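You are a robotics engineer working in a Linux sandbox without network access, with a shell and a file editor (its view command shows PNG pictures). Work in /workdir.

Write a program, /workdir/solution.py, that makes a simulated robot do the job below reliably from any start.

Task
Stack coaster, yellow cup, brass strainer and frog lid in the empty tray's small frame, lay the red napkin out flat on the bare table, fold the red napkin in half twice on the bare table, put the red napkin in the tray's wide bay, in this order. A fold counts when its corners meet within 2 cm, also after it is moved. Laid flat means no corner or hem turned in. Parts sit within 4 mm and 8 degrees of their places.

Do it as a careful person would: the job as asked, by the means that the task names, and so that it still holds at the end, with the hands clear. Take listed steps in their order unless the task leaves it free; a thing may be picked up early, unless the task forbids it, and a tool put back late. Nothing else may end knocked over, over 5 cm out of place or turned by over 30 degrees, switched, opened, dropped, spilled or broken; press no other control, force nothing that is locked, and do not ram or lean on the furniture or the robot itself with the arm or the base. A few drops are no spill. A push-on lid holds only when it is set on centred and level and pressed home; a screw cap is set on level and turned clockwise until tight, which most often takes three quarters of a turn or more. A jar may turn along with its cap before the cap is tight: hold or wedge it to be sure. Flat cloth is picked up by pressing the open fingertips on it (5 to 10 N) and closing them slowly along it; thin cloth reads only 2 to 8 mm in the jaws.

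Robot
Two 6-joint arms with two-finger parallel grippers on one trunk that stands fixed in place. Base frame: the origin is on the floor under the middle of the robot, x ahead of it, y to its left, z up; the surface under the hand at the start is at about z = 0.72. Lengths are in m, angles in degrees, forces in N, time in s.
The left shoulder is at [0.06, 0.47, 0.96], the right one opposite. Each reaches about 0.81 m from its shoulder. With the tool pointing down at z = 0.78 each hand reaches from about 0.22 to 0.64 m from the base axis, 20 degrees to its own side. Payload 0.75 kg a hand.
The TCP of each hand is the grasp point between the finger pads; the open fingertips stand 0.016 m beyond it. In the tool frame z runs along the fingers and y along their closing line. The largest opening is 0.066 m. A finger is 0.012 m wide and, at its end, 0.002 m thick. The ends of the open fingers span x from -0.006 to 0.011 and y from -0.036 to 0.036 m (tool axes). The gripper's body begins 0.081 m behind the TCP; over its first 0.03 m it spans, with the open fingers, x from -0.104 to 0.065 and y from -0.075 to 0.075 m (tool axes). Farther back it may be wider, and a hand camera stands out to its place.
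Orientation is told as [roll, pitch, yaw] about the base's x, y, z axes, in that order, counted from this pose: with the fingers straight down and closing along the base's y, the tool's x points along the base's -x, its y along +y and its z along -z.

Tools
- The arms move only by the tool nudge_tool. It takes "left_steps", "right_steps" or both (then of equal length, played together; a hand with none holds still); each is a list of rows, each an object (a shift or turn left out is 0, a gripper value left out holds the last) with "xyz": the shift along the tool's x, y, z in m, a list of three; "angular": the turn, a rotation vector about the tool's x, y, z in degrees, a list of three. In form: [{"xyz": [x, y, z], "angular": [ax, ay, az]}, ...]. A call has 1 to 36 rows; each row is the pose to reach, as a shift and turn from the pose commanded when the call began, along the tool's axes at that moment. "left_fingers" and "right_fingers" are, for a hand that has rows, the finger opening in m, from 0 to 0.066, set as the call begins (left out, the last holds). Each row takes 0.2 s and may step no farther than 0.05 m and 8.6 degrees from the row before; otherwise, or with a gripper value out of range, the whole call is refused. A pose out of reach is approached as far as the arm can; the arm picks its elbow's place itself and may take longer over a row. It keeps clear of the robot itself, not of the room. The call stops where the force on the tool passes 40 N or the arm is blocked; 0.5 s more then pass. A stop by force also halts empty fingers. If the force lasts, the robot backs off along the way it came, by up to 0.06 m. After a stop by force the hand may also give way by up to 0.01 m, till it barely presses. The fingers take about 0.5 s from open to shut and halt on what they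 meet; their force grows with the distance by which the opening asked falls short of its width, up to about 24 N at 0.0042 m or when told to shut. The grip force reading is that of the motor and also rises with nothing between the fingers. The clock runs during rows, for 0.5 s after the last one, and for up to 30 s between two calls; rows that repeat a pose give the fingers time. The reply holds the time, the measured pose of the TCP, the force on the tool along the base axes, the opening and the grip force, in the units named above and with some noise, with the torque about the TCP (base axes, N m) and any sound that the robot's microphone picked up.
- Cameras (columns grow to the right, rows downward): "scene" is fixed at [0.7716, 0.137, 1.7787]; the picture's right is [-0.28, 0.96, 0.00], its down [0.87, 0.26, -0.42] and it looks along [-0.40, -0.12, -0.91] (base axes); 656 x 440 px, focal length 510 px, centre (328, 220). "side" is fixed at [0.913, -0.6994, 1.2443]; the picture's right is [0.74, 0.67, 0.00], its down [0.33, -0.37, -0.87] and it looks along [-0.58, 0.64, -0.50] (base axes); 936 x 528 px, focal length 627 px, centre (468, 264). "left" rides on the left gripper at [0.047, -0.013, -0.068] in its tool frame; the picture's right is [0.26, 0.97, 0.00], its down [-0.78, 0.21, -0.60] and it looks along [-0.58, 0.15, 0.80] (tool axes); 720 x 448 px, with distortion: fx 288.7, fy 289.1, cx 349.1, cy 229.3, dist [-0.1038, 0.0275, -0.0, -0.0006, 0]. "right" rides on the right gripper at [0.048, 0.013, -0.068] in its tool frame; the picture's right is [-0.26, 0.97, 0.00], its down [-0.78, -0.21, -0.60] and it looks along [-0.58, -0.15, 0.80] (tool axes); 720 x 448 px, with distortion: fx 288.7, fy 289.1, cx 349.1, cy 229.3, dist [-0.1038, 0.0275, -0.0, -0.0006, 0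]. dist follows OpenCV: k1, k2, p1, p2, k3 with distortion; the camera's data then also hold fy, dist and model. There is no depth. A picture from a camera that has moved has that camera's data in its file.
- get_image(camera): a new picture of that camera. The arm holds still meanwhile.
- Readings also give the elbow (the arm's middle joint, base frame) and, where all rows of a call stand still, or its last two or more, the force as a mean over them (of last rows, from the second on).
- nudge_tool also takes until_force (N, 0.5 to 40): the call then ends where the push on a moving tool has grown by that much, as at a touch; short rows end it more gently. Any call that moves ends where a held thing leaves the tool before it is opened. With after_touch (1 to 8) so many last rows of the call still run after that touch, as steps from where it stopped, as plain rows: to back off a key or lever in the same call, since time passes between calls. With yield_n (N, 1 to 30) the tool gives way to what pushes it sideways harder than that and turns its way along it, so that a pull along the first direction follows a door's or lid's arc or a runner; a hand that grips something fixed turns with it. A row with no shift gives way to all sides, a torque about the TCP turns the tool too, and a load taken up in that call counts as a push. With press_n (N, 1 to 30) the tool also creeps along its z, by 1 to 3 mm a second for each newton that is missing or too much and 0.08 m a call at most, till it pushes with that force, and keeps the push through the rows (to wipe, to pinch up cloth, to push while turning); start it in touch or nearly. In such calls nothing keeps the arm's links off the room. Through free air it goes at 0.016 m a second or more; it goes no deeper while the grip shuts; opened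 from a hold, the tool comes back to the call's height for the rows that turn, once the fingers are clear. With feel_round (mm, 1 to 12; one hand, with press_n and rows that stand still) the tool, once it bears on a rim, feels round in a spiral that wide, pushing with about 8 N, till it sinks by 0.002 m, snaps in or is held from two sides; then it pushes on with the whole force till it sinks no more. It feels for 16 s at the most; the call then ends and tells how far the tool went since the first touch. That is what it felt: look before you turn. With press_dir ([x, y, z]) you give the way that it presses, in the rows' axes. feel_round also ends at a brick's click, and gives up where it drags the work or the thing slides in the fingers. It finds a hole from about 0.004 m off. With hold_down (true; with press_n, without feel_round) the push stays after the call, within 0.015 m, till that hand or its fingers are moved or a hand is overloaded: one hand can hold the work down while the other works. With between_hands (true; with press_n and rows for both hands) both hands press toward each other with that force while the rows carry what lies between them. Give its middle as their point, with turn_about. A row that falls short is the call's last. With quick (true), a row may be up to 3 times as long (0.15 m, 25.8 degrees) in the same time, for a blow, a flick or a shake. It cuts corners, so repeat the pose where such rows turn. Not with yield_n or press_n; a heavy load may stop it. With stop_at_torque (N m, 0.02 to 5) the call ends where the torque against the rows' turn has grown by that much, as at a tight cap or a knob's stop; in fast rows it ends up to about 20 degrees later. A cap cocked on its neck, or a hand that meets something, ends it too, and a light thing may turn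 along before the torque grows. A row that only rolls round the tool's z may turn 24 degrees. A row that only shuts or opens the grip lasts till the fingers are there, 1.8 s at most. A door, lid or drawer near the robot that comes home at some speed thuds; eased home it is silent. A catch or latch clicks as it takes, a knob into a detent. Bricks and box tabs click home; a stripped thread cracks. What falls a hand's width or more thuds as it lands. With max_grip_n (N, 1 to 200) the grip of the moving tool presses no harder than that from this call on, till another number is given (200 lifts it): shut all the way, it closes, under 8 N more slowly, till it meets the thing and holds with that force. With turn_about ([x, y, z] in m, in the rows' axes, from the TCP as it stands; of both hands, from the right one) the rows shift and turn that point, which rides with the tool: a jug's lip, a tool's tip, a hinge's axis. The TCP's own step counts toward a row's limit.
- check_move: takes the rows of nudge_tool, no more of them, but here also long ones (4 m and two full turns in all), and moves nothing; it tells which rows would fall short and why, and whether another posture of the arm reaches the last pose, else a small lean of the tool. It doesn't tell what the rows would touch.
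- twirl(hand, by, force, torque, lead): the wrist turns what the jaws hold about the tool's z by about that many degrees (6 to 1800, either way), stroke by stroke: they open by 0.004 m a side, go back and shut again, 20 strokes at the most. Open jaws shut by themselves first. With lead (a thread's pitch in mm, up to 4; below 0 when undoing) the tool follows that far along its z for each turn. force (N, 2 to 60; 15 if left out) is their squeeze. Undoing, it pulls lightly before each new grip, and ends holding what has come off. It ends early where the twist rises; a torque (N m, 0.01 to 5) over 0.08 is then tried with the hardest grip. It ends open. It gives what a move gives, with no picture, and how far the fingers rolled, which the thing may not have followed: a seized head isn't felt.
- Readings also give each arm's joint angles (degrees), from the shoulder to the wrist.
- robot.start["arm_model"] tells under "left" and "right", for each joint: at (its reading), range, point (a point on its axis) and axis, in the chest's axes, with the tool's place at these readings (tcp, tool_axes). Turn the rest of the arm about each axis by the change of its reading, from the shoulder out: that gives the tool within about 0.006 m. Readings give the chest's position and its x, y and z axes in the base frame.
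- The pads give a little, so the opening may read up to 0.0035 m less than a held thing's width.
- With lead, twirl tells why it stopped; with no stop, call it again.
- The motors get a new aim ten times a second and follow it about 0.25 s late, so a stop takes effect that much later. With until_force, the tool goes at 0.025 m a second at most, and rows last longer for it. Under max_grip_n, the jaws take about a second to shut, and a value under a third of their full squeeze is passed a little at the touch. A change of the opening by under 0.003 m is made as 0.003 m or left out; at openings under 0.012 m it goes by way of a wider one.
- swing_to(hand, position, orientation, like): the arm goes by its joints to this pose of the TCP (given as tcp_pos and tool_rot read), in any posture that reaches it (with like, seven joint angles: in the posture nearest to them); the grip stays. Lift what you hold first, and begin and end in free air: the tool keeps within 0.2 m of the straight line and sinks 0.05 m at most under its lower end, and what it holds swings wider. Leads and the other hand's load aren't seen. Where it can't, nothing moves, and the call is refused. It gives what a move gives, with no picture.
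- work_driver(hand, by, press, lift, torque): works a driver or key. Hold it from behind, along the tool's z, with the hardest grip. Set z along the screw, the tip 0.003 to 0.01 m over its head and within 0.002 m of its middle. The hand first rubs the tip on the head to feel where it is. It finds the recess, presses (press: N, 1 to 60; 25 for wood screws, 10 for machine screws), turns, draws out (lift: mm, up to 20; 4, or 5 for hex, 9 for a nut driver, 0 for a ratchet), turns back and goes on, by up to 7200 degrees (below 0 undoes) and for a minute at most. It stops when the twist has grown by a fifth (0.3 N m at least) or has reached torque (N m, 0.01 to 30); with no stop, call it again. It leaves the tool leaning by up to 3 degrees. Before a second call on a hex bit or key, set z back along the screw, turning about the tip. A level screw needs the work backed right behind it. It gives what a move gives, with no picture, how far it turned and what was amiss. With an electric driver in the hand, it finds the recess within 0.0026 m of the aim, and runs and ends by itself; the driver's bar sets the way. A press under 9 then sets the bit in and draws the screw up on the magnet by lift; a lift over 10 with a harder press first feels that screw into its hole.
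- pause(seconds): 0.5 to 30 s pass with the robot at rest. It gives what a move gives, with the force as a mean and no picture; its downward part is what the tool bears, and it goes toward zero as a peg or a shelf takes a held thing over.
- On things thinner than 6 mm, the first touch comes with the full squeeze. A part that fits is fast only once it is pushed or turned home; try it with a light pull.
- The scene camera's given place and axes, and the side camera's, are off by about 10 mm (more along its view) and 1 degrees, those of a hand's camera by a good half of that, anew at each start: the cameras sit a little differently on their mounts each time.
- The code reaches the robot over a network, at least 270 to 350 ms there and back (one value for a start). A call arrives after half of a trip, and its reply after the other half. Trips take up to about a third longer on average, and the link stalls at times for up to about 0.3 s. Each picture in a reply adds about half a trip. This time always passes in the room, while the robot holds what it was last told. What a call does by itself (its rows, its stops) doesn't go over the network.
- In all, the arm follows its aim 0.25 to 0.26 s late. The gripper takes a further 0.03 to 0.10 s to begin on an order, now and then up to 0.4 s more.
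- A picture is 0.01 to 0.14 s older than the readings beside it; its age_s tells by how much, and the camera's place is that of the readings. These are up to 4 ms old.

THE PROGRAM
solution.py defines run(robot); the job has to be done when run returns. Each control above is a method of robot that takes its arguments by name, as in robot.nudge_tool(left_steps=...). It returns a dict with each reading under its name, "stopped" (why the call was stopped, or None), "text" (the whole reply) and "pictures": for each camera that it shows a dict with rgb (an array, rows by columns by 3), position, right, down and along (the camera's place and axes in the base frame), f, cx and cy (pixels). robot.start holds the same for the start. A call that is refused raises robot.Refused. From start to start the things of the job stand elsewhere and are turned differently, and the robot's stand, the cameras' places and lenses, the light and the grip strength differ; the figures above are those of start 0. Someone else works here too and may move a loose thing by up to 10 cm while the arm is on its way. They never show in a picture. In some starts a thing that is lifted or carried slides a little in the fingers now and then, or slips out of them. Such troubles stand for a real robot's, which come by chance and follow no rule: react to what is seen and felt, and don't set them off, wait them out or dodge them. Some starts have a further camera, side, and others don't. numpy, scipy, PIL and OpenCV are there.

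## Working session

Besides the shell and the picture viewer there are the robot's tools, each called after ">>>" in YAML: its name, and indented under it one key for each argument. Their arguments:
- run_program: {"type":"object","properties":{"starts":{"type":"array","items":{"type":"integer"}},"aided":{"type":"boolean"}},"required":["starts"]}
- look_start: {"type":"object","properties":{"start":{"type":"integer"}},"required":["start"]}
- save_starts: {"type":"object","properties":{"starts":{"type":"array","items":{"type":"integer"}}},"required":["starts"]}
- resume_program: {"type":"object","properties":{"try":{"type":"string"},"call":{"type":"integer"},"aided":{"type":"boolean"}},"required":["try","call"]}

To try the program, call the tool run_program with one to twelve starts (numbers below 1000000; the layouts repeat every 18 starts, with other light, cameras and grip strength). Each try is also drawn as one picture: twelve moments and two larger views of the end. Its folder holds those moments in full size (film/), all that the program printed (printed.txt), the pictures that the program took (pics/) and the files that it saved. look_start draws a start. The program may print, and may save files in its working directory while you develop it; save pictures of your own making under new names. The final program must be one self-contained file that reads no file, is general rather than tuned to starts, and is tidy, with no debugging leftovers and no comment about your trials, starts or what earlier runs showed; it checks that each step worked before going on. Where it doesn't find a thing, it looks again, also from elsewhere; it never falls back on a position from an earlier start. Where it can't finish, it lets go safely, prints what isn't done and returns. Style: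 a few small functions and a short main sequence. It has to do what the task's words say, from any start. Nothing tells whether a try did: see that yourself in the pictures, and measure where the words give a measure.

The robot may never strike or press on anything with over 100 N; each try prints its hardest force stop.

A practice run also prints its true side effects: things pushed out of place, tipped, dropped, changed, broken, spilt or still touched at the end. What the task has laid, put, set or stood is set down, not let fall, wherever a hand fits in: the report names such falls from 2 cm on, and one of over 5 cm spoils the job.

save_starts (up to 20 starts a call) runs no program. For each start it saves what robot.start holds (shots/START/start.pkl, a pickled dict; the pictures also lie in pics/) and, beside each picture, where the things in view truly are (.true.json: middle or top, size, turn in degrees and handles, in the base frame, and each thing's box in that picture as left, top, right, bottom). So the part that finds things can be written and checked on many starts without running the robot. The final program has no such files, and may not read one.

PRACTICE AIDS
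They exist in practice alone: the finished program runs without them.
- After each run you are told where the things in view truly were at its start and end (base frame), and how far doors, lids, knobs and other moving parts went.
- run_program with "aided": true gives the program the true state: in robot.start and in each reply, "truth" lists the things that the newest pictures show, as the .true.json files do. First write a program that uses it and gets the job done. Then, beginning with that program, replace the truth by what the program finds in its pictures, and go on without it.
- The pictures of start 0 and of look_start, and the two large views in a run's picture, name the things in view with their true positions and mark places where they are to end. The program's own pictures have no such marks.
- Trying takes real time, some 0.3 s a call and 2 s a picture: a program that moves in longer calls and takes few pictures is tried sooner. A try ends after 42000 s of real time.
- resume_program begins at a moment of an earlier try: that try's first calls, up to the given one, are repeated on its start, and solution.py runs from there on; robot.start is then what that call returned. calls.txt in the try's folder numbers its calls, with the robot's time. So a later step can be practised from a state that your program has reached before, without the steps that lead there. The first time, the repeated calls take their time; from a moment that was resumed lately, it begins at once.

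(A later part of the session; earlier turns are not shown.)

```bash
cd /workdir; cat src/a_base.py src/b1_room.py src/b2_robot.py; cat b.sh; cat dev/x44*; cat dev/var.py
```

```text
"""Stacks a guest tea set in its tray, then lays out, folds and stows the napkin.

The scene camera finds things and checks each step; the hand cameras calibrate the arms
and measure close up. A hand's pose is that of the point between its fingertips.
Lengths are in metres and angles in degrees unless a comment says otherwise.
"""
import copy
from collections import namedtuple
from contextlib import suppress
from functools import partial
from itertools import permutations, product, takewhile

import cv2
import numpy as np
from scipy import ndimage
from scipy.optimize import least_squares
from scipy.spatial.transform import Rotation

TABLE = 0.72                 # height of the table top
TIP = 0.016                  # fingertips beyond the TCP
OPEN = 0.066                 # largest finger opening
UP = np.array([0.0, 0.0, 1.0])


class Trouble(Exception):
    """A step that could not be done."""


# ---------------------------------------------------------------- geometry

def turn(vector):
    """Rotation matrix of a rotation vector in radians."""
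    return cv2.Rodrigues(np.asarray(vector, float))[0]


def frame(rotation=np.eye(3), position=(0, 0, 0)):
    pose = np.eye(4)
    pose[:3, :3], pose[:3, 3] = rotation, position
    return pose


def level(position, yaw=0.0):
    return frame(turn(UP * np.radians(yaw)), position)


def hand_pose(tip, yaw=0.0, lean=0.0):
    """Fingers down, closing across the heading yaw and leaning toward it."""
    return level(tip, yaw) @ frame(turn([0, -np.radians(lean), 0]) @ np.diag([-1.0, 1, -1]))


def aimed(target, yaw, lean, away):
    """A hand pose at a distance from the target, which then shows clear of the fingers in its camera."""
    return hand_pose(target, yaw, lean) @ frame(position=[0.3 * away - 0.014, 0, -away])


def shifted(pose, by):
    return frame(position=by) @ pose


def nudged(pose, change):
    """The pose after a shift and a turn (radians) about its own origin."""
    return frame(turn(change[3:]) @ pose[:3, :3], pose[:3, 3] + change[:3])


def tilted(pose, yaw, tilt):
    """The hand with its fingers swung toward a heading."""
    return nudged(pose, np.r_[0, 0, 0, -toward(yaw + 90) * np.radians(tilt)])


def apply(pose, points):
    return np.asarray(points) @ pose[:3, :3].T + pose[:3, 3]


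def gap(a, b):
    """Shift and rotation vector (radians) from pose a to pose b, in base axes."""
    return b[:3, 3] - a[:3, 3], Rotation.from_matrix(b[:3, :3] @ a[:3, :3].T).as_rotvec()


def between(a, b, share):
    shift, spin = gap(a, b)
    return frame(turn(spin * share) @ a[:3, :3], a[:3, 3] + shift * share)


def norm(v):
    return np.linalg.norm(v, axis=-1)


def dot(a, b):
    return np.sum(a * b, axis=-1)


def unit(v):
    return v / (norm(v)[..., None] + 1e-12)


def heading(v):
    return np.degrees(np.arctan2(v[1], v[0]))


def toward(yaw):
    return np.array([np.cos(np.radians(yaw)), np.sin(np.radians(yaw)), 0.0])


def wrap(angle, period=360):
    return (angle + period / 2) % period - period / 2


def at_height(point, height):
    return np.array([point[0], point[1], TABLE + height])


# ---------------------------------------------------------------- keeping clear

def hand_balls():
    """Balls that enclose a hand, fingers first: x, y, z and radius in its frame, and the side it opens to."""
    fingers = [(0, side * r / 2, -back, r, side) for back, r in ((.03, .009), (.055, .015), (.08, .021))
               for side in (-1, 1)]
    rail = [(x, y, -.11, .017, 0) for x in (-.015, .015) for y in (-.06, -.03, 0, .03, .06)]
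    camera = [(x, y, -.093, .016, 0) for x in (.04, .053) for y in (-.012, .012)]
    rest = [(-.05, 0, -.125, .025, 0), (-.085, 0, -.125, .028, 0), (-.085, 0, -.15, .025, 0),
            (0, 0, -.15, .04, 0), (0, 0, -.19, .04, 0)]
    return np.array(fingers + rail + camera + rest)


class Room:
    """What the arms must keep clear of, and how far poses fail to."""

    BALLS = hand_balls()
    RADII = np.r_[BALLS[:, 3], [.04] * 5]
    MARGIN = 0.007

    def __init__(self):
        self.boxes, self.edge = {}, None
        self.put("platform", [-.04, 0, .81], [.218, .62, .05])

    def put(self, name, middle, half, yaw=0.0):
        self.boxes[name] = (level(middle, yaw), np.array(half))

    def top_near(self, point, radius):
        """The height of the tallest thing on the table within a radius of a point."""
        return max([TABLE] + [pose[2, 3] + half[2] for pose, half in self.boxes.values() if norm(
            np.maximum(np.abs((point - pose[:3, 3]) @ pose[:3, :2]) - half[:2], 0)) <= radius])

    def bare(self, points, margin):
        """Whether all points lie on the bare table, with a margin to its edge and to the things on it."""
        return all(point[0] > self.edge + margin and self.top_near(point, margin) == TABLE for point in points)

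    def arm_strain(self, arm, poses, width, stretch=0):
        """For a stack of poses: the centres of the arm's balls, and by how much each limit is passed."""
        elbow, wrist, angles = arm.posture(poses)
        local = self.BALLS[:, :3] + np.outer(self.BALLS[:, 4], [0, width / 2, 0])
        hand = np.einsum("nij,kj->nki", poses[:, :3, :3], local) + poses[:, None, :3, 3]
        balls = np.hstack([hand, wrist[:, None] + (elbow - wrist)[:, None] * np.linspace(0, 1, 5)[:, None]])
        span = norm(wrist - arm.shoulder)[:, None]
        down, aside = angles[:, 1:2] * np.cos(np.radians(angles[:, :1])), angles[:, 1:2] * np.sin(np.radians(angles[:, :1]))
        over = [span - 0.57 - stretch, 0.2 - span, (np.abs(angles[:, 1:]) - [118, 162]) / 500, (29 - down - np.hypot(aside, 10)) / 500,
                (TABLE + self.MARGIN + self.RADII - balls[..., 2])[:, 6:]]
        for pose, half in self.boxes.values():
            beyond = np.abs((balls - pose[:3, 3]) @ pose[:3, :3]) - half
            over.append(self.RADII + self.MARGIN - norm(np.maximum(beyond, 0)) - np.minimum(beyond.max(-1), 0))
        return balls, np.hstack(over)

    def strain(self, poses, widths, moving):
        """By how much the moving arms pass each limit, for stacks of poses of one or both arms."""
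        parts = [self.arm_strain(arm, poses[arm], widths[arm]) for arm in poses]
        over = [part[1] for arm, part in zip(poses, parts) if arm in moving]
        if len(parts) == 2:
            apart = norm(parts[0][0][:, :, None] - parts[1][0][:, None]) - self.RADII - self.RADII[:, None]
            over.append((3 * self.MARGIN - apart.min(-1)) / 2)
        return np.maximum(np.hstack(over), 0)

    def ease(self, goals, widths, give, change=None):
        """Poses near the goals that pass no limit, the change that leads to them and the strain left.

        give tells, for each arm that may yield, how readily it does: the shift, then the turns
        about its heading, its closing line and the vertical.
        """
        scale = np.concatenate([np.r_[[g[0]] * 3, np.radians(g[1:])] for g in give.values()])
        last = np.zeros(len(scale)) if change is None else change
        change, probes = last, np.vstack([np.zeros(len(scale)), np.eye(len(scale)) * 0.01])

        def varied(changes):
            poses = {arm: np.repeat(goal[None], len(changes), 0) for arm, goal in goals.items()}
            for arm, part in zip(give, np.split(changes * scale, len(give), 1)):
                axes = level([0, 0, 0], heading(goals[arm][:3, 1]) - 90)[:3, :3]
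                tilt, spin = (Rotation.from_rotvec(part[:, 3:] * share @ axes.T) for share in ([1, 1, 0], [0, 0, 1]))
                poses[arm][:, :3, :3] = (spin * tilt).as_matrix() @ goals[arm][:3, :3]
                poses[arm][:, :3, 3] += part[:, :3]
            return poses

        for count in range(50):
            over = self.strain(varied(change + probes), widths, give) / 0.001
            slope = (over[1:] - over[0]) / 0.01
            step = np.linalg.solve(slope @ slope.T + np.eye(len(scale)), -slope @ over[0] - change + 0.5 * last)
            if norm(step) < 0.01:
                break
            change = change + step / max(1, norm(step) / (0.7 * 0.9 ** count))
        poses = varied(change[None])
        return {arm: poses[arm][0] for arm in give}, change, self.strain(poses, widths, give).max()


# ---------------------------------------------------------------- the robot

# How readily a hand yields, as Room.ease takes it.
FREE = (0.01, 15, 15, 15)    # empty, in the air
HELD = (0, 15, 20, 15)       # with cloth in its fingers
LEVEL = (0, 0, 15, 4)        # both fingertips at one height


class Arm:
    """Kinematics of one arm, with its lag and the errors that its readings do not show."""

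    JOINTS = [0, 1, 3, 4, 5, 6]
    # Spread of the errors: joint zeros (radians), base shift, camera shift and turn.
    SPREAD = np.array([.012, .008, .008, .04, .04, .05] + [.006] * 3 + [.004] * 3 + [.008] * 3)
    # How far friction lets each joint trail its command.
    PLAY = np.radians([.15, .65, .42, .1, .12, .1])

    def __init__(self, side, start):
        model, chest = start["arm_model"][side], np.array(start["chest position"])
        self.side = side
        self.zero = np.radians(model["at"])[self.JOINTS]
        self.limits = np.radians(model["range"])[self.JOINTS]
        self.points = np.array(model["point"])[self.JOINTS] + chest
        self.axes = unit(np.array(model["axis"])[self.JOINTS])
        tool = Rotation.from_matrix(np.array(model["tool_axes"]).T).as_matrix()
        self.tool = frame(tool, model["tcp"] + chest) @ frame(position=UP * TIP)
        self.shoulder = self.points[1]
        self.error, self.wood = np.zeros(len(self.SPREAD)), None
        self.floor = 0.0             # how high the fingertips seem to be when they touch the table
        self.note(start)
        self.play = np.zeros(6)
        self.take_stock()

    def note(self, reply):
        angles = Rotation.from_euler("xyz", reply[self.side + "_tool_rot"], degrees=True)
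        tcp = frame(angles.as_matrix() @ np.diag([-1.0, 1, -1]), reply[self.side + "_tcp_pos"])
        self.read = tcp @ frame(position=UP * TIP)
        self.joints = self.solve(self.read, np.radians(reply[self.side + "_joint angles"])[self.JOINTS])[0]
        self.width = reply[self.side + "_grip_width"]

    def take_stock(self):
        """Counts what the hand has missed so far as done, so that the next move makes up for it."""
        self.sent = self.chain(self.joints + self.play)[0]

    def chain(self, joints):
        """The hand's pose, and a point and the axis of each joint."""
        pose, points, axes = np.eye(4), [], []
        for point, axis, angle in zip(self.points, self.axes, joints - self.zero):
            points.append(apply(pose, point))
            axes.append(pose[:3, :3] @ axis)
            spin = turn(axis * angle)
            pose = pose @ frame(spin, point - spin @ point)
        return pose @ self.tool, np.array(points), np.array(axes)

    def solve(self, pose, joints):
        """Joint angles near the given ones for a pose, and how far they miss it."""
        for _ in range(25):
            now, points, axes = self.chain(joints)
            miss = np.concatenate(gap(now, pose))
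            if norm(miss) < 2e-5:
                break
            slope = np.hstack([np.cross(axes, now[:3, 3] - points), axes]).T
            step = slope.T @ np.linalg.solve(slope @ slope.T + 1e-4 * np.eye(6), miss)
            joints = np.clip(joints + step / max(1, 2 * norm(step)), *self.limits.T)
        return joints, norm(miss)

    def posture(self, poses):
        """For a stack of hand poses: elbows, wrists, and the wrist's swing, bend and roll in degrees."""
        fingers = poses[:, :3, 2]
        wrist = poses[:, :3, 3] - 0.216 * fingers
        span = norm(wrist - self.shoulder)[:, None]
        out = (wrist - self.shoulder) / span
        hinge = unit(np.cross(UP, out))
        along = (span ** 2 + 0.306 ** 2 - 0.3 ** 2) / (2 * span)
        elbow = self.shoulder + out * along + np.cross(out, hinge) * np.sqrt(np.maximum(0.306 ** 2 - along ** 2, 0))
        fore = unit(wrist - elbow)
        axis = unit(np.cross(fore, fingers))
        swing, roll, flat = (np.arctan2(dot(np.cross(a, b), about), dot(a, b)) for a, b, about in (
            (hinge, axis, fore), (axis, poses[:, :3, 1], fingers), (hinge, poses[:, :3, 1], fingers)))
        bend = np.arccos(np.clip(dot(fore, fingers), -1, 1))
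        return elbow, wrist, np.degrees([swing, bend, flat + wrap(roll - flat, 2 * np.pi)]).T

    def halfway(self, a, b):
        """A pose between two, on the way round that the wrist can roll."""
        outward = np.array([heading(pose[:3, 3] - self.shoulder) for pose in (a, b)])
        first, last = outward + wrap([heading(pose[:3, 1]) - 90 for pose in (a, b)] - outward)
        half = np.r_[0, 0, 0, UP * np.radians(last - first) / 2]
        return between(nudged(a, half), nudged(b, -half), 0.5)

    def true_pose(self, joints, error):
        return shifted(self.chain(joints + error[:6])[0], error[6:9])

    @property
    def pose(self):
        return self.true_pose(self.joints, self.error)

    @property
    def tip(self):
        return self.pose[:3, 3]

    def pressing(self, force):
        """The options that make a call press straight down."""
        return {"press_n": force, "press_dir": (-self.pose[2, :3]).tolist()}

    def outline(self):
        """Centres and radii of balls that cover the whole arm."""
        elbow, wrist, _ = self.posture(self.pose[None])
        links = np.vstack([np.linspace(wrist[0], elbow[0], 12), np.linspace(elbow[0], self.shoulder, 10)])
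        hand = Room.BALLS[:, :3] + np.outer(Room.BALLS[:, 4], [0, self.width / 2, 0])
        tips = [(0, side * self.width / 2, -back) for side in (-1, 1) for back in (.005, .017, .042)]
        return (np.vstack([apply(self.pose, np.vstack([hand, tips])), links]),
                np.r_[Room.BALLS[:, 3], [.005, .007, .012] * 2, [.03] * 12, [.045] * 10])

    def lead(self, poses):
        """Commands that take the hand truly through the poses, each with the joints' share of play."""
        joints, anchor, play, last, out = self.joints, self.joints, self.play, self.sent, []
        for pose in poses:
            joints = self.solve(shifted(pose, -self.error[6:9]), joints + self.error[:6])[0] - self.error[:6]
            moved = np.abs(joints - anchor) > 0.001
            play = np.where(moved, self.PLAY * np.sign(joints - anchor), play)
            anchor = np.where(moved, joints, anchor)
            command = self.chain(anchor + play)[0]
            shift, spin = gap(last, command)
            last = between(last, command, 1 / max(1, norm(shift) / 0.046, norm(spin) / 0.11))
            out.append((last, play))
        return out

    def row(self, command):
        """The step from the last command to this one, as nudge_tool takes it."""
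        step = frame(position=UP * TIP) @ np.linalg.inv(self.sent) @ command @ frame(position=-UP * TIP)
        return {"xyz": step[:3, 3].tolist(),
                "angular": Rotation.from_matrix(step[:3, :3]).as_rotvec(degrees=True).tolist()}


class Rig:
    """Both arms and the cameras."""

    def __init__(self, robot):
        self.robot = robot
        self.left, self.right = Arm("left", robot.start), Arm("right", robot.start)
        self.arms = (self.left, self.right)
        self.room, self.stand = Room(), Stand()

    def look(self, arm=None):
        """A new picture from a hand's camera, or else from the scene camera."""
        mount = arm or self.stand
        picture = self.robot.get_image(camera=mount.side)["pictures"][mount.side]
        return View(picture, mount, [other for other in self.arms if other is not arm])

    def strain(self, stations):
        """By how much both hands would pass their limits at these stations, all in all."""
        poses = {arm: np.array([station[arm] for station in stations]) for arm in self.arms}
        return norm(self.room.strain(poses, {arm: arm.width for arm in self.arms}, self.arms).max(0))

    def ease(self, stations, give, grip=None):
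        """The stations, changed so as to keep clear and in reach, and the worst strain that is left."""
        eased, change, worst = [], None, 0.0
        widths = {arm: arm.width if grip is None or arm not in stations[0] else grip for arm in self.arms}
        for goals in stations:
            poses, change, strain = self.room.ease(now(self.arms) | goals, widths, {arm: give for arm in goals}, change)
            eased.append(poses)
            worst = max(worst, strain)
        return eased, worst

    def steer(self, *stations, give=HELD, **options):
        """A move on which the hands turn aside as far as they must, and pass by a station that stops them."""
        way = fill([now(stations[0]), *stations], 0.04, 12)
        way, strain = self.ease(way, give, options.get("grip"))
        if strain > Room.MARGIN:
            raise Trouble("no clear way for the arms")
        for attempt in range(3):
            if self.move(*way, **options):
                return True
            reached = np.argmin([sum(norm(arm.tip - goal[:3, 3]) for arm, goal in goals.items()) for goals in way])
            way = way[reached + 2:] or way[-1:]
        return False

    def travel(self, goals, over=0.13, give=FREE, speed=0.17, **options):
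        """Takes the hands up to a height over the table, across and down to their goals."""
        def raised(pose):
            return shifted(pose, UP * max(0, TABLE + over - pose[2, 3]))

        first, last = ({arm: raised(poses[arm]) for arm in goals} for poses in (now(goals), goals))
        halfway = {arm: arm.halfway(first[arm], last[arm]) for arm in goals}
        return self.steer(first, halfway, last, goals, give=give, speed=speed, **options)

    def move(self, *stations, speed=0.14, grip=None, free=True, **options):
        """Takes the hands through stations, each a pose for every moving arm. True unless stopped.

        What a free move misses, the next one makes up for; not so where a touch may hold it back.
        """
        arms = list(stations[0])
        dense = fill([now(arms), *stations], 0.2 * speed, 5.0)
        plans = {arm: arm.lead([station[arm] for station in dense]) for arm in arms}
        for first in range(0, len(dense), 27):
            part = {arm: plan[first:first + 27] for arm, plan in plans.items()}
            if not self.send({arm: [arm.row(pose) for pose, _ in plan] for arm, plan in part.items()}, grip, options):
                return False
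            for arm, plan in part.items():
                arm.sent, arm.play = plan[-1]
        for arm in arms:
            if free:
                arm.take_stock()
        return True

    def send(self, rows, grip, options):
        call = dict(options)
        for arm in rows:
            call[arm.side + "_steps"] = rows[arm]
            if grip is not None:
                call[arm.side + "_fingers"] = float(grip)
        try:
            reply = self.robot.nudge_tool(**call)
        except self.robot.Refused as refusal:
            raise Trouble(f"a move was refused ({refusal})")
        short = bool(reply["stopped"]) or "out of reach" in reply["text"]
        for arm in self.arms:
            arm.note(reply)
            if reply["stopped"] or (arm in rows and (short or "press_n" in options)):
                arm.take_stock()
        return not short

    def lower(self, goals, hover=0.005, within=0.0012, point=(0, 0, 0)):
        """Stops over the goals to correct what a point of the hand misses, then goes down. False if held up."""
        def off(arm):
            return norm(apply(arm.pose - goals[arm], point)[:2]) > within

        if not self.move(lifted(goals, hover), speed=0.045):
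            return False
        for _ in range(4):
            if arms := list(filter(off, goals)):
                self.move({arm: shifted(goals[arm], UP * (arm.tip[2] - goals[arm][2, 3] - .0005)) for arm in arms})
        return self.move(goals, speed=0.02, free=False) and all(arm.tip[2] < goals[arm][2, 3] + .004 for arm in goals)

    def stay(self, arms, rows=1, grip=None, **options):
        self.send({arm: [{"xyz": [0, 0, 0]}] * rows for arm in arms}, grip, options)
        for arm in arms:
            arm.take_stock()

    def press(self, arm, force, rows, grip=None, **options):
        self.stay([arm], rows, grip, **arm.pressing(force), **options)


def now(arms):
    return {arm: arm.pose for arm in arms}


def lifted(poses, height):
    return {arm: shifted(pose, UP * height) for arm, pose in poses.items()}


def fill(stations, shift, spin):
    """The stations after the first, with more between them so that no step exceeds shift or spin."""
    dense = []
    for last, goals in zip(stations, stations[1:]):
        gaps = [gap(last[arm], goals[arm]) for arm in goals]
        count = max(1, int(np.ceil(max(max(norm(s) / shift, np.degrees(norm(r)) / spin) for s, r in gaps))))
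        dense += [{arm: between(last[arm], goals[arm], (k + 1) / count) for arm in goals} for k in range(count)]
    return dense
#!/bin/sh
cd /workdir; rm -rf tmp/lock; mkdir tmp/lock; ./build.sh dev/st.py dev/pt.py dev/log3.py dev/var.py dev/x44.py "$@"
def run(robot):
    P.update(popq() if robot.start['t']>1 else variant(robot)); log('RES P',P)
    R,rig,tag,X=begin(robot,P.get('force')); HAS.update(rig=rig,o1=X.get('o1'))
    try:
        if tag is None:
            survey(rig)
            for p in PARTS: stack(rig,p)
            park(rig); rig.look(); log('RES final',[trel(p)[:2] for p in PARTS]); sv('stacked'); tag='stacked'
        if tag in('stacked','laid'): lay_out(rig); fold_once(rig); tag='t1'
        if tag=='t1':
            if not overview(rig).fills(.283,.143,.035): raise Trouble('F1')
            fold_again(rig)
            if not overview(rig).fills(.145,.14,.04): raise Trouble('F2')
        try: stow(rig)
        finally: look_over(rig); h_stow(0,rig)
    except Trouble as e: log('RES Trouble',e); tc()
    except Exception: log('RES Error',traceback.format_exc()[-600:])
    dump(R)
VAR=[dict(cl=10,back=0),dict(cl=10,back=45),dict(cl=35,back=25)]
def variant(robot):
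    for k in range(999):
        try: os.mkdir(f'/workdir/tmp/lock/{k}'); break
        except FileExistsError: pass
    return dict(lay=8,pics=0,tilt=6)|VAR[k%len(VAR)]
```

```bash
cd /workdir; cat dev/log3.py; cat tmp/ov.py; python3 tmp/ov.py 216 '174 175 176 177 178 179 180 181 182 183 184 185' '2' 380
```

```text
def h_draw(r,rig,heap,site): c=tc(); log('RES heap',mm(c-site),tn())
wrapfn('draw_out',h_draw)
def rectof(o):
    (_,wh,a)=cv2.minAreaRect(o.rim[:,:2].astype(np.float32)); c=o.corners(); return mm(sorted(wh)),round(wrap(a,90)),round(o.area/wh[0]/wh[1],2),mm(norm(c-np.roll(c,1,0)))
_lo=look_over
def look_over(rig): HAS['view']=_lo(rig); return HAS['view']
def h_over(r,rig,h=None):
    HAS['ol']=r; log('RES  overview',round(r.area,4),*rectof(r),tn())
wrapfn('overview',h_over)
def h_close(r,rig,corners,w):
    c=tc(False); log('RES  close',r and [(a.side[0],nearest(c,t[0]),mm(t[0]-c[nearest(c,t[0])]),round(t[1])) for a,t in r.items()])
wrapfn('close_ups',h_close)
def h_sweep(r,rig,goals):
    c=tc()
    log('RES  sweep',r,[(a.side[0],a.width,show(g),mm(a.tip-g[:3,3]),[mm((p-a.tip)@a.pose[:3,:3]) for p in c if norm(p-a.tip)<.05]) for a,g in goals.items()])
wrapfn('sweep',h_sweep)
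def h_spread(r,rig,site,half): c=tc(); log('RES  spread',*sides(c),mm(c[:,2]-TABLE),tn(),half,[a.width for a in rig.arms])
wrapfn('spread',h_spread)
def h_trail(r,rig,site): log('RES  curled',r)
wrapfn('trails_curled',h_trail)
def sv(t,**X):
    save(HAS['rig'],t,o1=HAS.get('o1'),**X)
    if P.get('stop')==t: raise Trouble('stop')
def h_lay(r,rig):
    r=HAS['ol'].corners(); c=tc(False); o=[nearest(c,p) for p in r]; HAS['o1']=[o[k] for k in (0,3,1,2)]; c=c[o]
    log('RES laid',o,mm(norm(c-np.roll(c,1,0))),mm(norm(c-np.roll(c,2,0))[:2]),mm(c[:,2]-TABLE),tn()); shot()
TOPS=[]
def top(view,mid,h=.003,r=.16):
    x,y=np.meshgrid(np.arange(r,-r,-r/150),np.arange(r,-r,-r/150),indexing='ij'); pts=np.dstack([x+mid[0],y+mid[1],0*x+TABLE+h])
    im=sample(view.rgb,view.project(pts)).copy(); TOPS.append(im); cv2.imwrite(f'top{len(TOPS):02d}.png',im[...,::-1])
def shot(): top(HAS['view'],HAS['ol'].middle)
def mtilt(a): return round(float(np.degrees(np.arcsin(a.pose[2,1]))),1)
def DBG(n,*a):
    rig=HAS['rig']
    if n=='before':
        goals,w=a; ax=unit(goals[rig.left][:3,1]*[1,1,0]); HAS['ax']=ax=ax*np.sign(ax[0]+ax[1]); c=HAS['c0']=tc(); L,R_=rig.arms; HAS['tl']={x:[mtilt(x)] for x in rig.arms}
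        HAS['own']=own=(L,L,R_,R_) if abs(ax[0])>.7 else [max(rig.arms,key=lambda x:goals[x][0,3])]*4; log('RES  before',mm([(c[i]-goals[x][:3,3])@ax for i,x in zip(HAS['o1'],own)]))
    if n=='stage':
        for x in rig.arms: HAS['tl'][x].append(mtilt(x))
        log('RES   st',[mm((x.tip-g[:3,3])@g[:3,:2]) for x,g in a[0].items()])
    if n=='land': log('RES   land',a[0].side[0],mm((a[0].tip-a[1][:3,3])@a[1][:3,:3]),mtilt(a[0]))
    if n=='drawn': log('RES  drawn',a[0].side[0],mm(a[1]))
    if n=='grips': log('RES  grips',a[0],mm([a[1],norm(a[2][0]-a[2][1])]))
    if n=='down': HAS['end']=a[0]; log('RES  down',a[0][:2].round(3),mm([norm(rig.left.tip-rig.right.tip)]),[show(x.pose) for x in rig.arms],[x.width for x in rig.arms])
def h_f1(r,rig):
    c=tc(); o=HAS['o1']; log('RES F1',r,'T-B left',mm(c[o[1]]-c[o[0]]),'right',mm(c[o[3]]-c[o[2]])); shot()
def h_pl(r,rig,goals,*_):
    c=tc(); ax=HAS['ax']; o=HAS['o1']; log('RES  tilts',*HAS['tl'].values())
    log('RES pinch',[round(a.width*1000,1) for a in rig.arms],'hand',mm([(a.tip-g[:3,3])@ax for a,g in goals.items()]),'moved',mm((c-HAS['c0'])[o]@ax),'now',mm([(c[i]-x.tip)@ax for i,x in zip(o,HAS['own'])]))
wrapfn('pinch_line',h_pl)
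_DBG=DBG
def EU(end,p): return mm(np.asarray(p)@end.axes.T)
def O4(c): o=HAS['o1']; return c[[o[0],o[1],o[3],o[2]]]   # bottom to top in the packet
def held_idx(end): return slice(2,4) if end.side>0 else slice(0,4)
def pics(rig,*arms):
    if P.get('pics',1):
        for a in arms: SPY[0].get_image(camera=a.side)
def DBG(n,*a):
    rig=HAS['rig']; _DBG(n,*a)
    if n=='end': end=a[0]; c=HAS['c0']=O4(tc()); log('RES end',end.side,mm(end.corner[:2]),round(end.yaw),EU(end,c-end.corner))
    if n=='pressed': log('RES  pressed',a[0].side[0],mm((a[0].tip-a[1][:3,3])@a[1][:3,:3]),mtilt(a[0]))
    if n=='release': c=tc(); rig.look(a[0]); log('RES  release',show(a[0].pose),mm([a[0].tip[2]-TABLE]),inhand(a[0],c[nearest(c,a[0].tip)]),*sides(c))
    if n=='hang':
        c=tc()[HAS['o1']]; h=np.array([rig.left.tip]*2+[rig.right.tip]*2); rig.look(rig.left)
        log('RES  hang T-B',mm((c[1::2]-c[::2])[:,:2]),'y',mm((c-h)[:,1]),'x',mm((c-h)[:,0]),'z',mm(c[:,2]-TABLE),mm([norm(h[0]-h[2])]))
    if n=='closing': pics(rig,a[0])
    if n=='crease': log('RES  crease',EU(a[0],a[1]-a[0].corner)[:2])
    if n=='pinched': end,A=a; c=O4(tc()); log('RES  pinched',A.width,show(A.pose),EU(end,A.tip-end.corner),'moved',EU(end,(c-HAS['c0'])[held_idx(end)]))
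    if n=='sight': end,s=a; c=O4(tc(False)); log('RES  sight',s is not None and (EU(end,s-end.corner)[:2],[EU(end,p-s) for p in c if norm(p-s)<.05]))
    if n=='slide': end,B=a; c=O4(tc()); log('RES  slide',show(B.pose),jj(B),EU(end,lowtip(B)-end.corner),EU(end,c[held_idx(end)]-end.corner)); pics(rig,B)
    if n=='far':
        far=a[0]; c=O4(tc()); o=far.corner; log('RES  far',mm(o[:2]),'c',EU(far,c-o),'tips',[EU(far,x.tip-o) for x in rig.arms],[show(x.pose) for x in rig.arms],[x.width for x in rig.arms])
    if n=='off': c=O4(tc()); o=at_height(c[:2].mean(0),0); log('RES  off',mm(o[:2]),mm(c-o),'tip',mm(a[0].tip-o))
    if n=='carry':
        c=O4(tc()); L=rig.left; log('RES  carry',a[0],L.width,show(L.pose),mm(L.tip-TRAY.place),[inhand(L,p) for p in c])
        if P.get('pics',1): SPY[0].get_image(camera='scene')
    if n=='taken':
        end,r=a; B=rig.arms[::end.side][1]; c=O4(tc()); pics(rig,B); log('RES  taken',r,[x.width for x in rig.arms],[inhand(B,p) for p in c[2 if end.side>0 else 0:]],r and mm([*end.bite[:2],end.span,end.ear]))
    if n=='hem': c=tc(False); log('RES  hem',a[0] and [(nearest(c,t[0]),int(1000*norm(t[0]-c[nearest(c,t[0])]))) for t in a[0].values()],mm((c-lay_site(rig.room))[:,:2]))
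def h_room(r,rig): log('RES room',fin(tc()),mm(tc(False).mean(0)-TRAY.place))
wrapfn('make_room',h_room)
def h_drag(r,rig,p,by): log('RES  tow',mm(p[:2]),mm(by[:2]),mm(tc()[:,:2]))
wrapfn('tow',h_drag)
def fin(c): c=O4(c); return f"3D {wide(c)} xy {wide(c*[1,1,0])} {mm(c-at_height(c.mean(0),0))}"
def h_f2(r,rig): log('RES F2',r,fin(tc())); shot()
def h_stow(r,rig):
    top(HAS['view'],apply(TRAY.pose,[0,.02,0]),.01); c=tc(); t=SPY[0].T['red napkin']; g=(TRAY.place-tfoot(TRAY))*[1,1,0]; bay=apply(TRAY.pose,[0,.044,0])
    b=(np.array(t['corners'])+g-bay)[:,:2]; log('RES STOW',fin(c),'box',mm(b.min(0)),mm(b.max(0)),tn())
def staged(name,hook,tag):
    wrapfn(name,hook); f=globals()[name]
    def g(rig,*a):
        r=f(rig,*a)
        sv(tag,args=a)
        return r
    globals()[name]=g
staged('lay_out',h_lay,'laid'); staged('fold_once',h_f1,'t1'); staged('fold_again',h_f2,'t2')
import sys,glob,re,json,cv2
import numpy as np
# ov.py RUN 'starts' 'overview indices' [size] [event]: rectified scene pictures at log events (x up, y left)
run,starts,which=sys.argv[1:4]; S=int(sys.argv[4]) if len(sys.argv)>4 else 180; ev=sys.argv[5] if len(sys.argv)>5 else 'overview'; rows=[]
for s in starts.split():
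    d=f'runs/{run}_start{s}'; L=open(d+'/dev.txt').read().split('\n'); F=sorted([f for f in glob.glob(d+'/pics/*.png') if '/000_' not in f],key=lambda f:int(f.split('/')[-1].split('_')[0]))
    pl=[i for i,l in enumerate(L) if re.match(r'#\d+ pic',l)]; F=F[-len(pl):]; C=[(i,f) for i,f in zip(pl,F) if 'scene' in f]
    E=[i for i,l in enumerate(L) if re.match(r'RES +'+ev,l)]; row=[]
    for w in map(int,which.split()):
        if w>=len(E) or -w>len(E): row.append(np.zeros((S,S,3),np.uint8)); continue
        f=C[sum(i<E[w] for i,_ in C)-1][1]; im=cv2.imread(f); c=json.load(open(f[:-4]+'.json'))
        def rect(m,r,n):
            x,y=np.meshgrid(np.linspace(r,-r,n)+m[0],np.linspace(r,-r,n)+m[1],indexing='ij'); p=np.dstack([x,y,0*x+.723])-c['position']; z=p@c['along']
            return cv2.remap(im,(c['cx']+c['f']*(p@c['right'])/z).astype('f'),(c['cy']+c['f']*(p@c['down'])/z).astype('f'),cv2.INTER_CUBIC),x,y
        t,x,y=rect([.43,-.05],.4,200); t=t.astype(float)+3; red=(np.log(t[...,2]/t[...,1])-np.log(t[...,1]/t[...,0])>.5).astype('uint8'); n,lab,st,_=cv2.connectedComponentsWithStats(red); k=lab==1+np.argmax(st[1:,4])
        t=rect([(x[k].max()+x[k].min())/2,(y[k].max()+y[k].min())/2],.19,S)[0]; t=(np.clip(t/max(np.percentile(t,99),1),0,1)**.9*255).astype('uint8'); cv2.putText(t,f'{s}:'+f.split('/')[-1][:3],(2,11),0,.38,(255,0,0)); row.append(t)
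    rows.append(np.hstack(row))
if len(which.split())<3:
    k=1500//rows[0].shape[1]; rows+=[0*rows[0]]*(-len(rows)%k); rows=[np.hstack(rows[i:i+k]) for i in range(0,len(rows),k)]
cv2.imwrite('tmp/v.png',np.vstack(rows))
```

View /workdir/tmp/v.png

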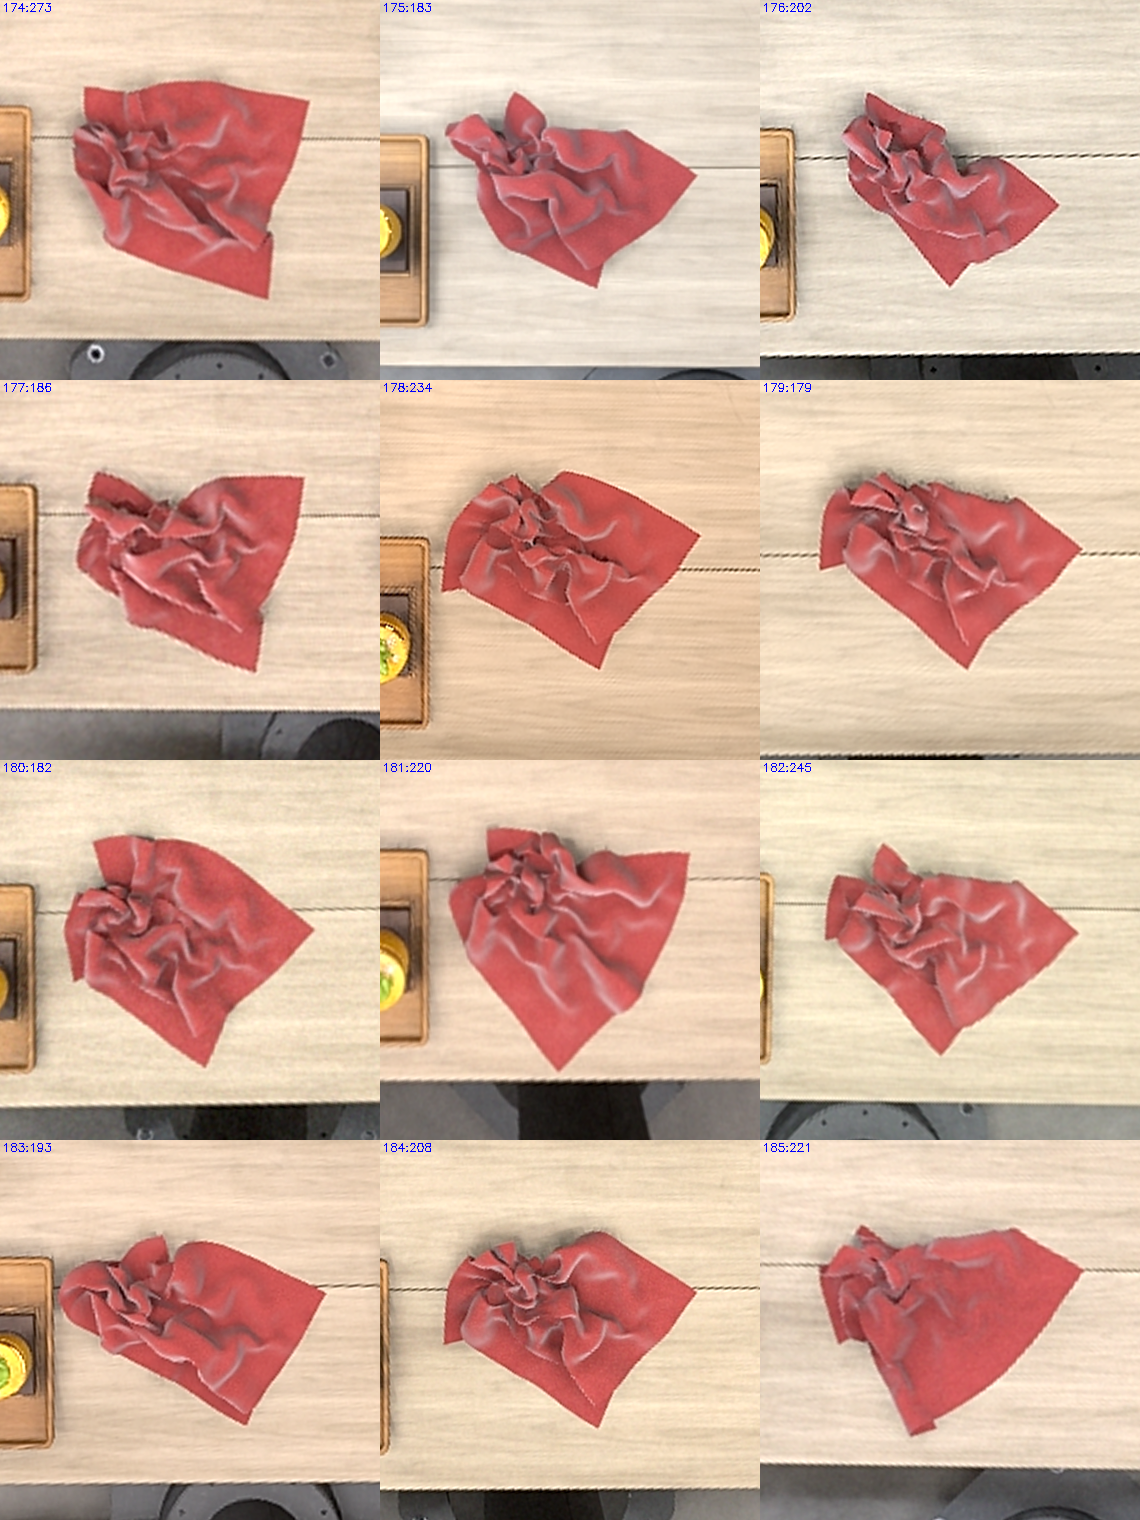

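```bash
cd /workdir; for s in 182 184 177 179 178 175; do echo == $s; grep -E '^RES +(P |laid|grips|before|land|st |tilts|pinch |drawn|hang|F1|Trouble)' runs/216_start$s/dev.txt | cut -c5-170; done
```

```text
== 182
P {'lay': 8, 'pics': 0, 'tilt': 6, 'cl': 10, 'back': 0}
laid [1, 2, 3, 0] [269, 254, 265, 272] [362, 387] [1, 12, 1, 5] (0.89, 0.737)
 grips [15 15] [0, 240]
 before [-131, 136, -129, 136]
  land r [2, 2, 2] 0.3
  land r [-1, -2, 3] 0.2
  land r [-1, -1, 3] -0.4
  land l [0, 2, 2] -0.2
  land l [-2, 2, 2] 0.5
  land l [4, -5, 1] 0.1
  land l [-1, 4, 2] 0.3
  st [[-1, 4], [-1, -2]]
  st [[-1, 4], [-1, -2]]
  st [[0, 3], [-1, -3]]
 tilts [0.5, 0.3, 0.1, -0.3] [-0.4, -0.4, -0.3, -0.5]
pinch [2.2, 1.8] hand [2, 4] moved [21, -30, 11, -10] now [-113, 104, -122, 122]
 drawn l [17, 29]
 drawn r [1, 12]
 grips [15 15] [0, 247]
 before [-114, 131, -129, 135]
  land l [0, 1, 2] -0.2
  land r [2, -1, 2] 0.3
  st [[-1, 1], [2, -1]]
  st [[-1, 2], [1, -2]]
  st [[-1, 2], [1, -3]]
 tilts [0.4, -0.1, 0.1, 0.1] [-0.1, 0.3, 0.0, 0.2]
pinch [6.2, 0.0] hand [2, 4] moved [9, 0, -12, -7] now [-106, 130, -145, 124]
 drawn l [12, -1]
 drawn r [-16, 10]
 grips [15 15] [0, 245]
 before [-122, 132, -128, 136]
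  land l [0, 1, 2] 0.1
  land r [1, 1, 3] 0.1
  st [[-1, 2], [1, 1]]
  st [[-1, 2], [2, 0]]
  st [[-1, 2], [1, -2]]
 tilts [0.4, 0.1, 0.2, 0.0] [0.2, 0.1, 0.1, 0.1]
pinch [2.0, 0.0] hand [2, 2] moved [24, -13, -8, -3] now [-99, 117, -138, 131]
 drawn l [12, 13]
 drawn r [-7, 3]
F1 False T-B left [241, 24, 5] right [265, 16, -5]
Trouble F1
== 184
P {'lay': 8, 'pics': 0, 'tilt': 6, 'cl': 10, 'back': 0}
laid [1, 2, 3, 0] [234, 262, 267, 268] [353, 376] [10, 9, 1, 11] (0.91, 0.739)
 grips [10 15] [0, 245]
 before [-104, 130, -132, 134]
  land r [1, 1, 2] 0.2
  land l [2, 1, 1] -0.2
  st [[2, 1], [1, 1]]
  st [[2, 1], [1, 0]]
  st [[2, 1], [1, 1]]
 tilts [0.5, -0.2, -0.5, -0.5] [-0.7, 0.2, -0.1, -0.0]
pinch [0.0, 1.8] hand [2, 0] moved [-16, 7, 19, -17] now [-121, 135, -114, 117]
 drawn l [-16, -6]
 drawn r [12, 15]
 grips [15 15] [0, 245]
 before [-115, 133, -122, 132]
  land r [0, 1, 3] 0.2
  land l [-2, 0, 2] 0.2
  st [[-2, 0], [-1, 0]]
  st [[-2, 1], [-1, -1]]
  st [[-2, 2], [-1, -1]]
 tilts [0.1, 0.2, 0.4, 0.5] [0.3, 0.2, -0.2, -0.1]
pinch [2.1, 1.8] hand [2, 1] moved [12, -17, 16, 2] now [-104, 115, -107, 133]
 drawn l [16, 15]
 drawn r [12, -4]
 grips [15 15] [0, 246]
 before [-107, 130, -126, 134]
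  land r [0, -2, 2] 0.3
  land r [1, 0, 3] 0.3
  land l [1, 1, 1] -0.2
  st [[1, 1], [0, 0]]
  st [[0, 3], [-1, -2]]
  st [[0, 4], [-1, -2]]
 tilts [0.4, -0.2, -0.1, -0.1] [-0.1, 0.2, -0.0, -0.0]
pinch [1.8, 1.8] hand [4, 1] moved [25, -19, 15, -2] now [-86, 107, -112, 131]
 drawn l [20, 19]
 drawn r [16, 0]
 hang T-B [[26, 38], [17, 15]] y [4, 42, -8, 7] x [-11, 15, -19, -2] z [57, 50, 44, 17] [234]
F1 True T-B left [26, 34, 8] right [43, 24, 1]
Trouble the napkin has come unfolded
== 177
P {'lay': 8, 'pics': 0, 'tilt': 6, 'cl': 10, 'back': 0}
laid [1, 2, 3, 0] [276, 249, 267, 263] [360, 386] [1, 3, 9, 2] (0.9, 0.735)
 grips [10 15] [0, 240]
 before [-137, 138, -128, 138]
  land r [1, 1, 3] -0.0
  land l [0, 2, 2] 0.0
  land l [-1, 1, 2] -0.1
  st [[-1, 1], [1, 1]]
  st [[-1, 2], [1, 1]]
  st [[-1, 2], [1, 0]]
 tilts [0.2, -0.1, -0.0, -0.2] [-0.9, 0.1, -0.0, -0.1]
pinch [2.2, 1.7] hand [2, 0] moved [20, -22, 8, -13] now [-119, 114, -121, 125]
 drawn l [18, 21]
 drawn r [10, 10]
 hang T-B [[18, 38], [33, 24]] y [11, 49, -15, 9] x [-4, 14, -16, 17] z [31, 77, 30, 31] [231]
F1 True T-B left [-32, 20, 6] right [4, 36, 7]
Trouble the napkin has come unfolded
== 179
P {'lay': 8, 'pics': 0, 'tilt': 6, 'cl': 10, 'back': 45}
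laid [1, 2, 3, 0] [257, 265, 270, 275] [364, 390] [1, 6, 3, 3] (0.92, 0.735)
 grips [15 15] [0, 246]
 before [-119, 137, -129, 140]
  land l [0, 2, 1] -0.0
  land l [-1, 0, 2] -0.1
  land r [2, 0, 2] -0.2
  st [[-1, 1], [2, 0]]
  st [[-1, 2], [1, 1]]
  st [[0, 2], [1, 0]]
 tilts [0.0, -0.1, 0.2, 0.1] [-0.0, -0.2, 0.0, -0.1]
pinch [7.3, 2.0] hand [2, 1] moved [14, -11, 10, -14] now [-107, 124, -120, 126]
 drawn l [8, 11]
 drawn r [9, 13]
 hang T-B [[191, 116], [4, 12]] y [-214, -98, -32, -20] x [-194, -3, 56, 60] z [1, 3, 44, 45] [244]
F1 False T-B left [197, 109, 3] right [-2, 2, 5]
Trouble F2
== 178
P {'lay': 8, 'pics': 0, 'tilt': 6, 'cl': 10, 'back': 45}
laid [1, 2, 3, 0] [277, 248, 267, 273] [367, 386] [1, 16, 2, 6] (0.89, 0.738)
 grips [15 15] [0, 240]
 before [-136, 139, -127, 140]
  land r [-1, -4, 2] -0.4
  land r [2, 4, 2] 0.0
  land r [-2, -2, 3] -0.2
  land r [4, 4, 1] 0.1
  land l [-1, 1, 2] 0.2
  st [[-1, 1], [4, 4]]
  st [[-1, 1], [3, 3]]
  st [[-1, 1], [1, 1]]
 tilts [1.0, 0.2, 0.2, 0.2] [0.0, 0.1, -0.1, -0.8]
pinch [2.2, 1.7] hand [1, 0] moved [18, -15, 16, -14] now [-119, 124, -110, 126]
 drawn l [19, 12]
 drawn r [15, 12]
 hang T-B [[6, 24], [6, 25]] y [17, 41, -20, 5] x [-2, 4, -6, 0] z [34, 37, 36, 25] [237]
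F1 True T-B left [10, 18, 4] right [15, 21, 1]
Trouble F2
== 175
P {'lay': 8, 'pics': 0, 'tilt': 6, 'cl': 10, 'back': 45}
laid [1, 2, 3, 0] [269, 262, 266, 270] [368, 387] [20, 10, 1, 2] (0.9, 0.74)
 grips [15 15] [0, 244]
 before [-130, 138, -126, 140]
  land r [2, 0, 2] -0.0
  land l [0, 3, 3] 0.0
  land l [1, -1, 2] 0.1
  st [[1, -1], [2, 0]]
  st [[0, 0], [1, 0]]
  st [[0, 0], [1, 0]]
 tilts [-0.2, 0.1, 0.3, 0.3] [-0.2, 0.1, 0.1, 0.2]
pinch [1.8, 1.8] hand [0, 0] moved [18, -16, 8, -12] now [-112, 121, -118, 128]
 drawn l [19, 13]
 drawn r [6, 10]
 hang T-B [[29, 16], [29, 10]] y [10, 26, -11, -1] x [-18, 11, -7, 22] z [29, 27, 33, 34] [244]
F1 True T-B left [3, 14, 0] right [6, 14, 5]
```

```bash
cd /workdir; cat tmp/ev.py | head -20; python3 tmp/ov.py 216 '182 184 177 179' '0 2 4' 380 drawn
```

```text
import sys,glob,re
from PIL import Image,ImageDraw
import numpy as np
# ev.py RUN 'starts' 'event' 'which occurrences' camera offset cols box gamma: the picture of a camera next to log events
run,starts,ev,which,cam=sys.argv[1:6]; off=int(sys.argv[6]); cols=int(sys.argv[7]); box=eval(sys.argv[8]) if len(sys.argv)>8 else None; g=float(sys.argv[9]) if len(sys.argv)>9 else .75
ims=[]
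for s in starts.split():
    d=f'runs/{run}_start{s}'; L=open(d+'/dev.txt').read().split('\n'); F=sorted([f for f in glob.glob(d+'/pics/*.png') if '/000_' not in f],key=lambda f:int(f.split('/')[-1].split('_')[0]))
    pl=[i for i,l in enumerate(L) if re.match(r'#\d+ pic',l)]; F=F[-len(pl):]; C=[(i,f) for i,f in zip(pl,F) if re.search(cam,f.split('/')[-1])]
    E=[i for i,l in enumerate(L) if re.match(r'RES +'+ev,l)]
    for w in map(int,which.split()):
        if w>=len(E) or -w>len(E): ims.append(None); continue
        k=sum(i<E[w] for i,_ in C)-1+off; ims.append((s,C[k][1]) if 0<=k<len(C) else None)
f0=[x for x in ims if x][0][1]; b=box or (0,0,*Image.open(f0).size); w=1500//cols; h=w*(b[3]-b[1])//(b[2]-b[0]); W=Image.new('RGB',(w*cols,h*((len(ims)+cols-1)//cols)))
for i,x in enumerate(ims):
    if not x: continue
    m=Image.fromarray(((np.asarray(Image.open(x[1]).convert('RGB').crop(box).resize((w,h),Image.LANCZOS))/255.)**g*255).astype('uint8')); ImageDraw.Draw(m).text((3,3),x[0]+':'+x[1].split('/')[-1][:-4],fill=(0,255,0)); W.paste(m,(i%cols*w,i//cols*h))
W.save('tmp/v.png')
```

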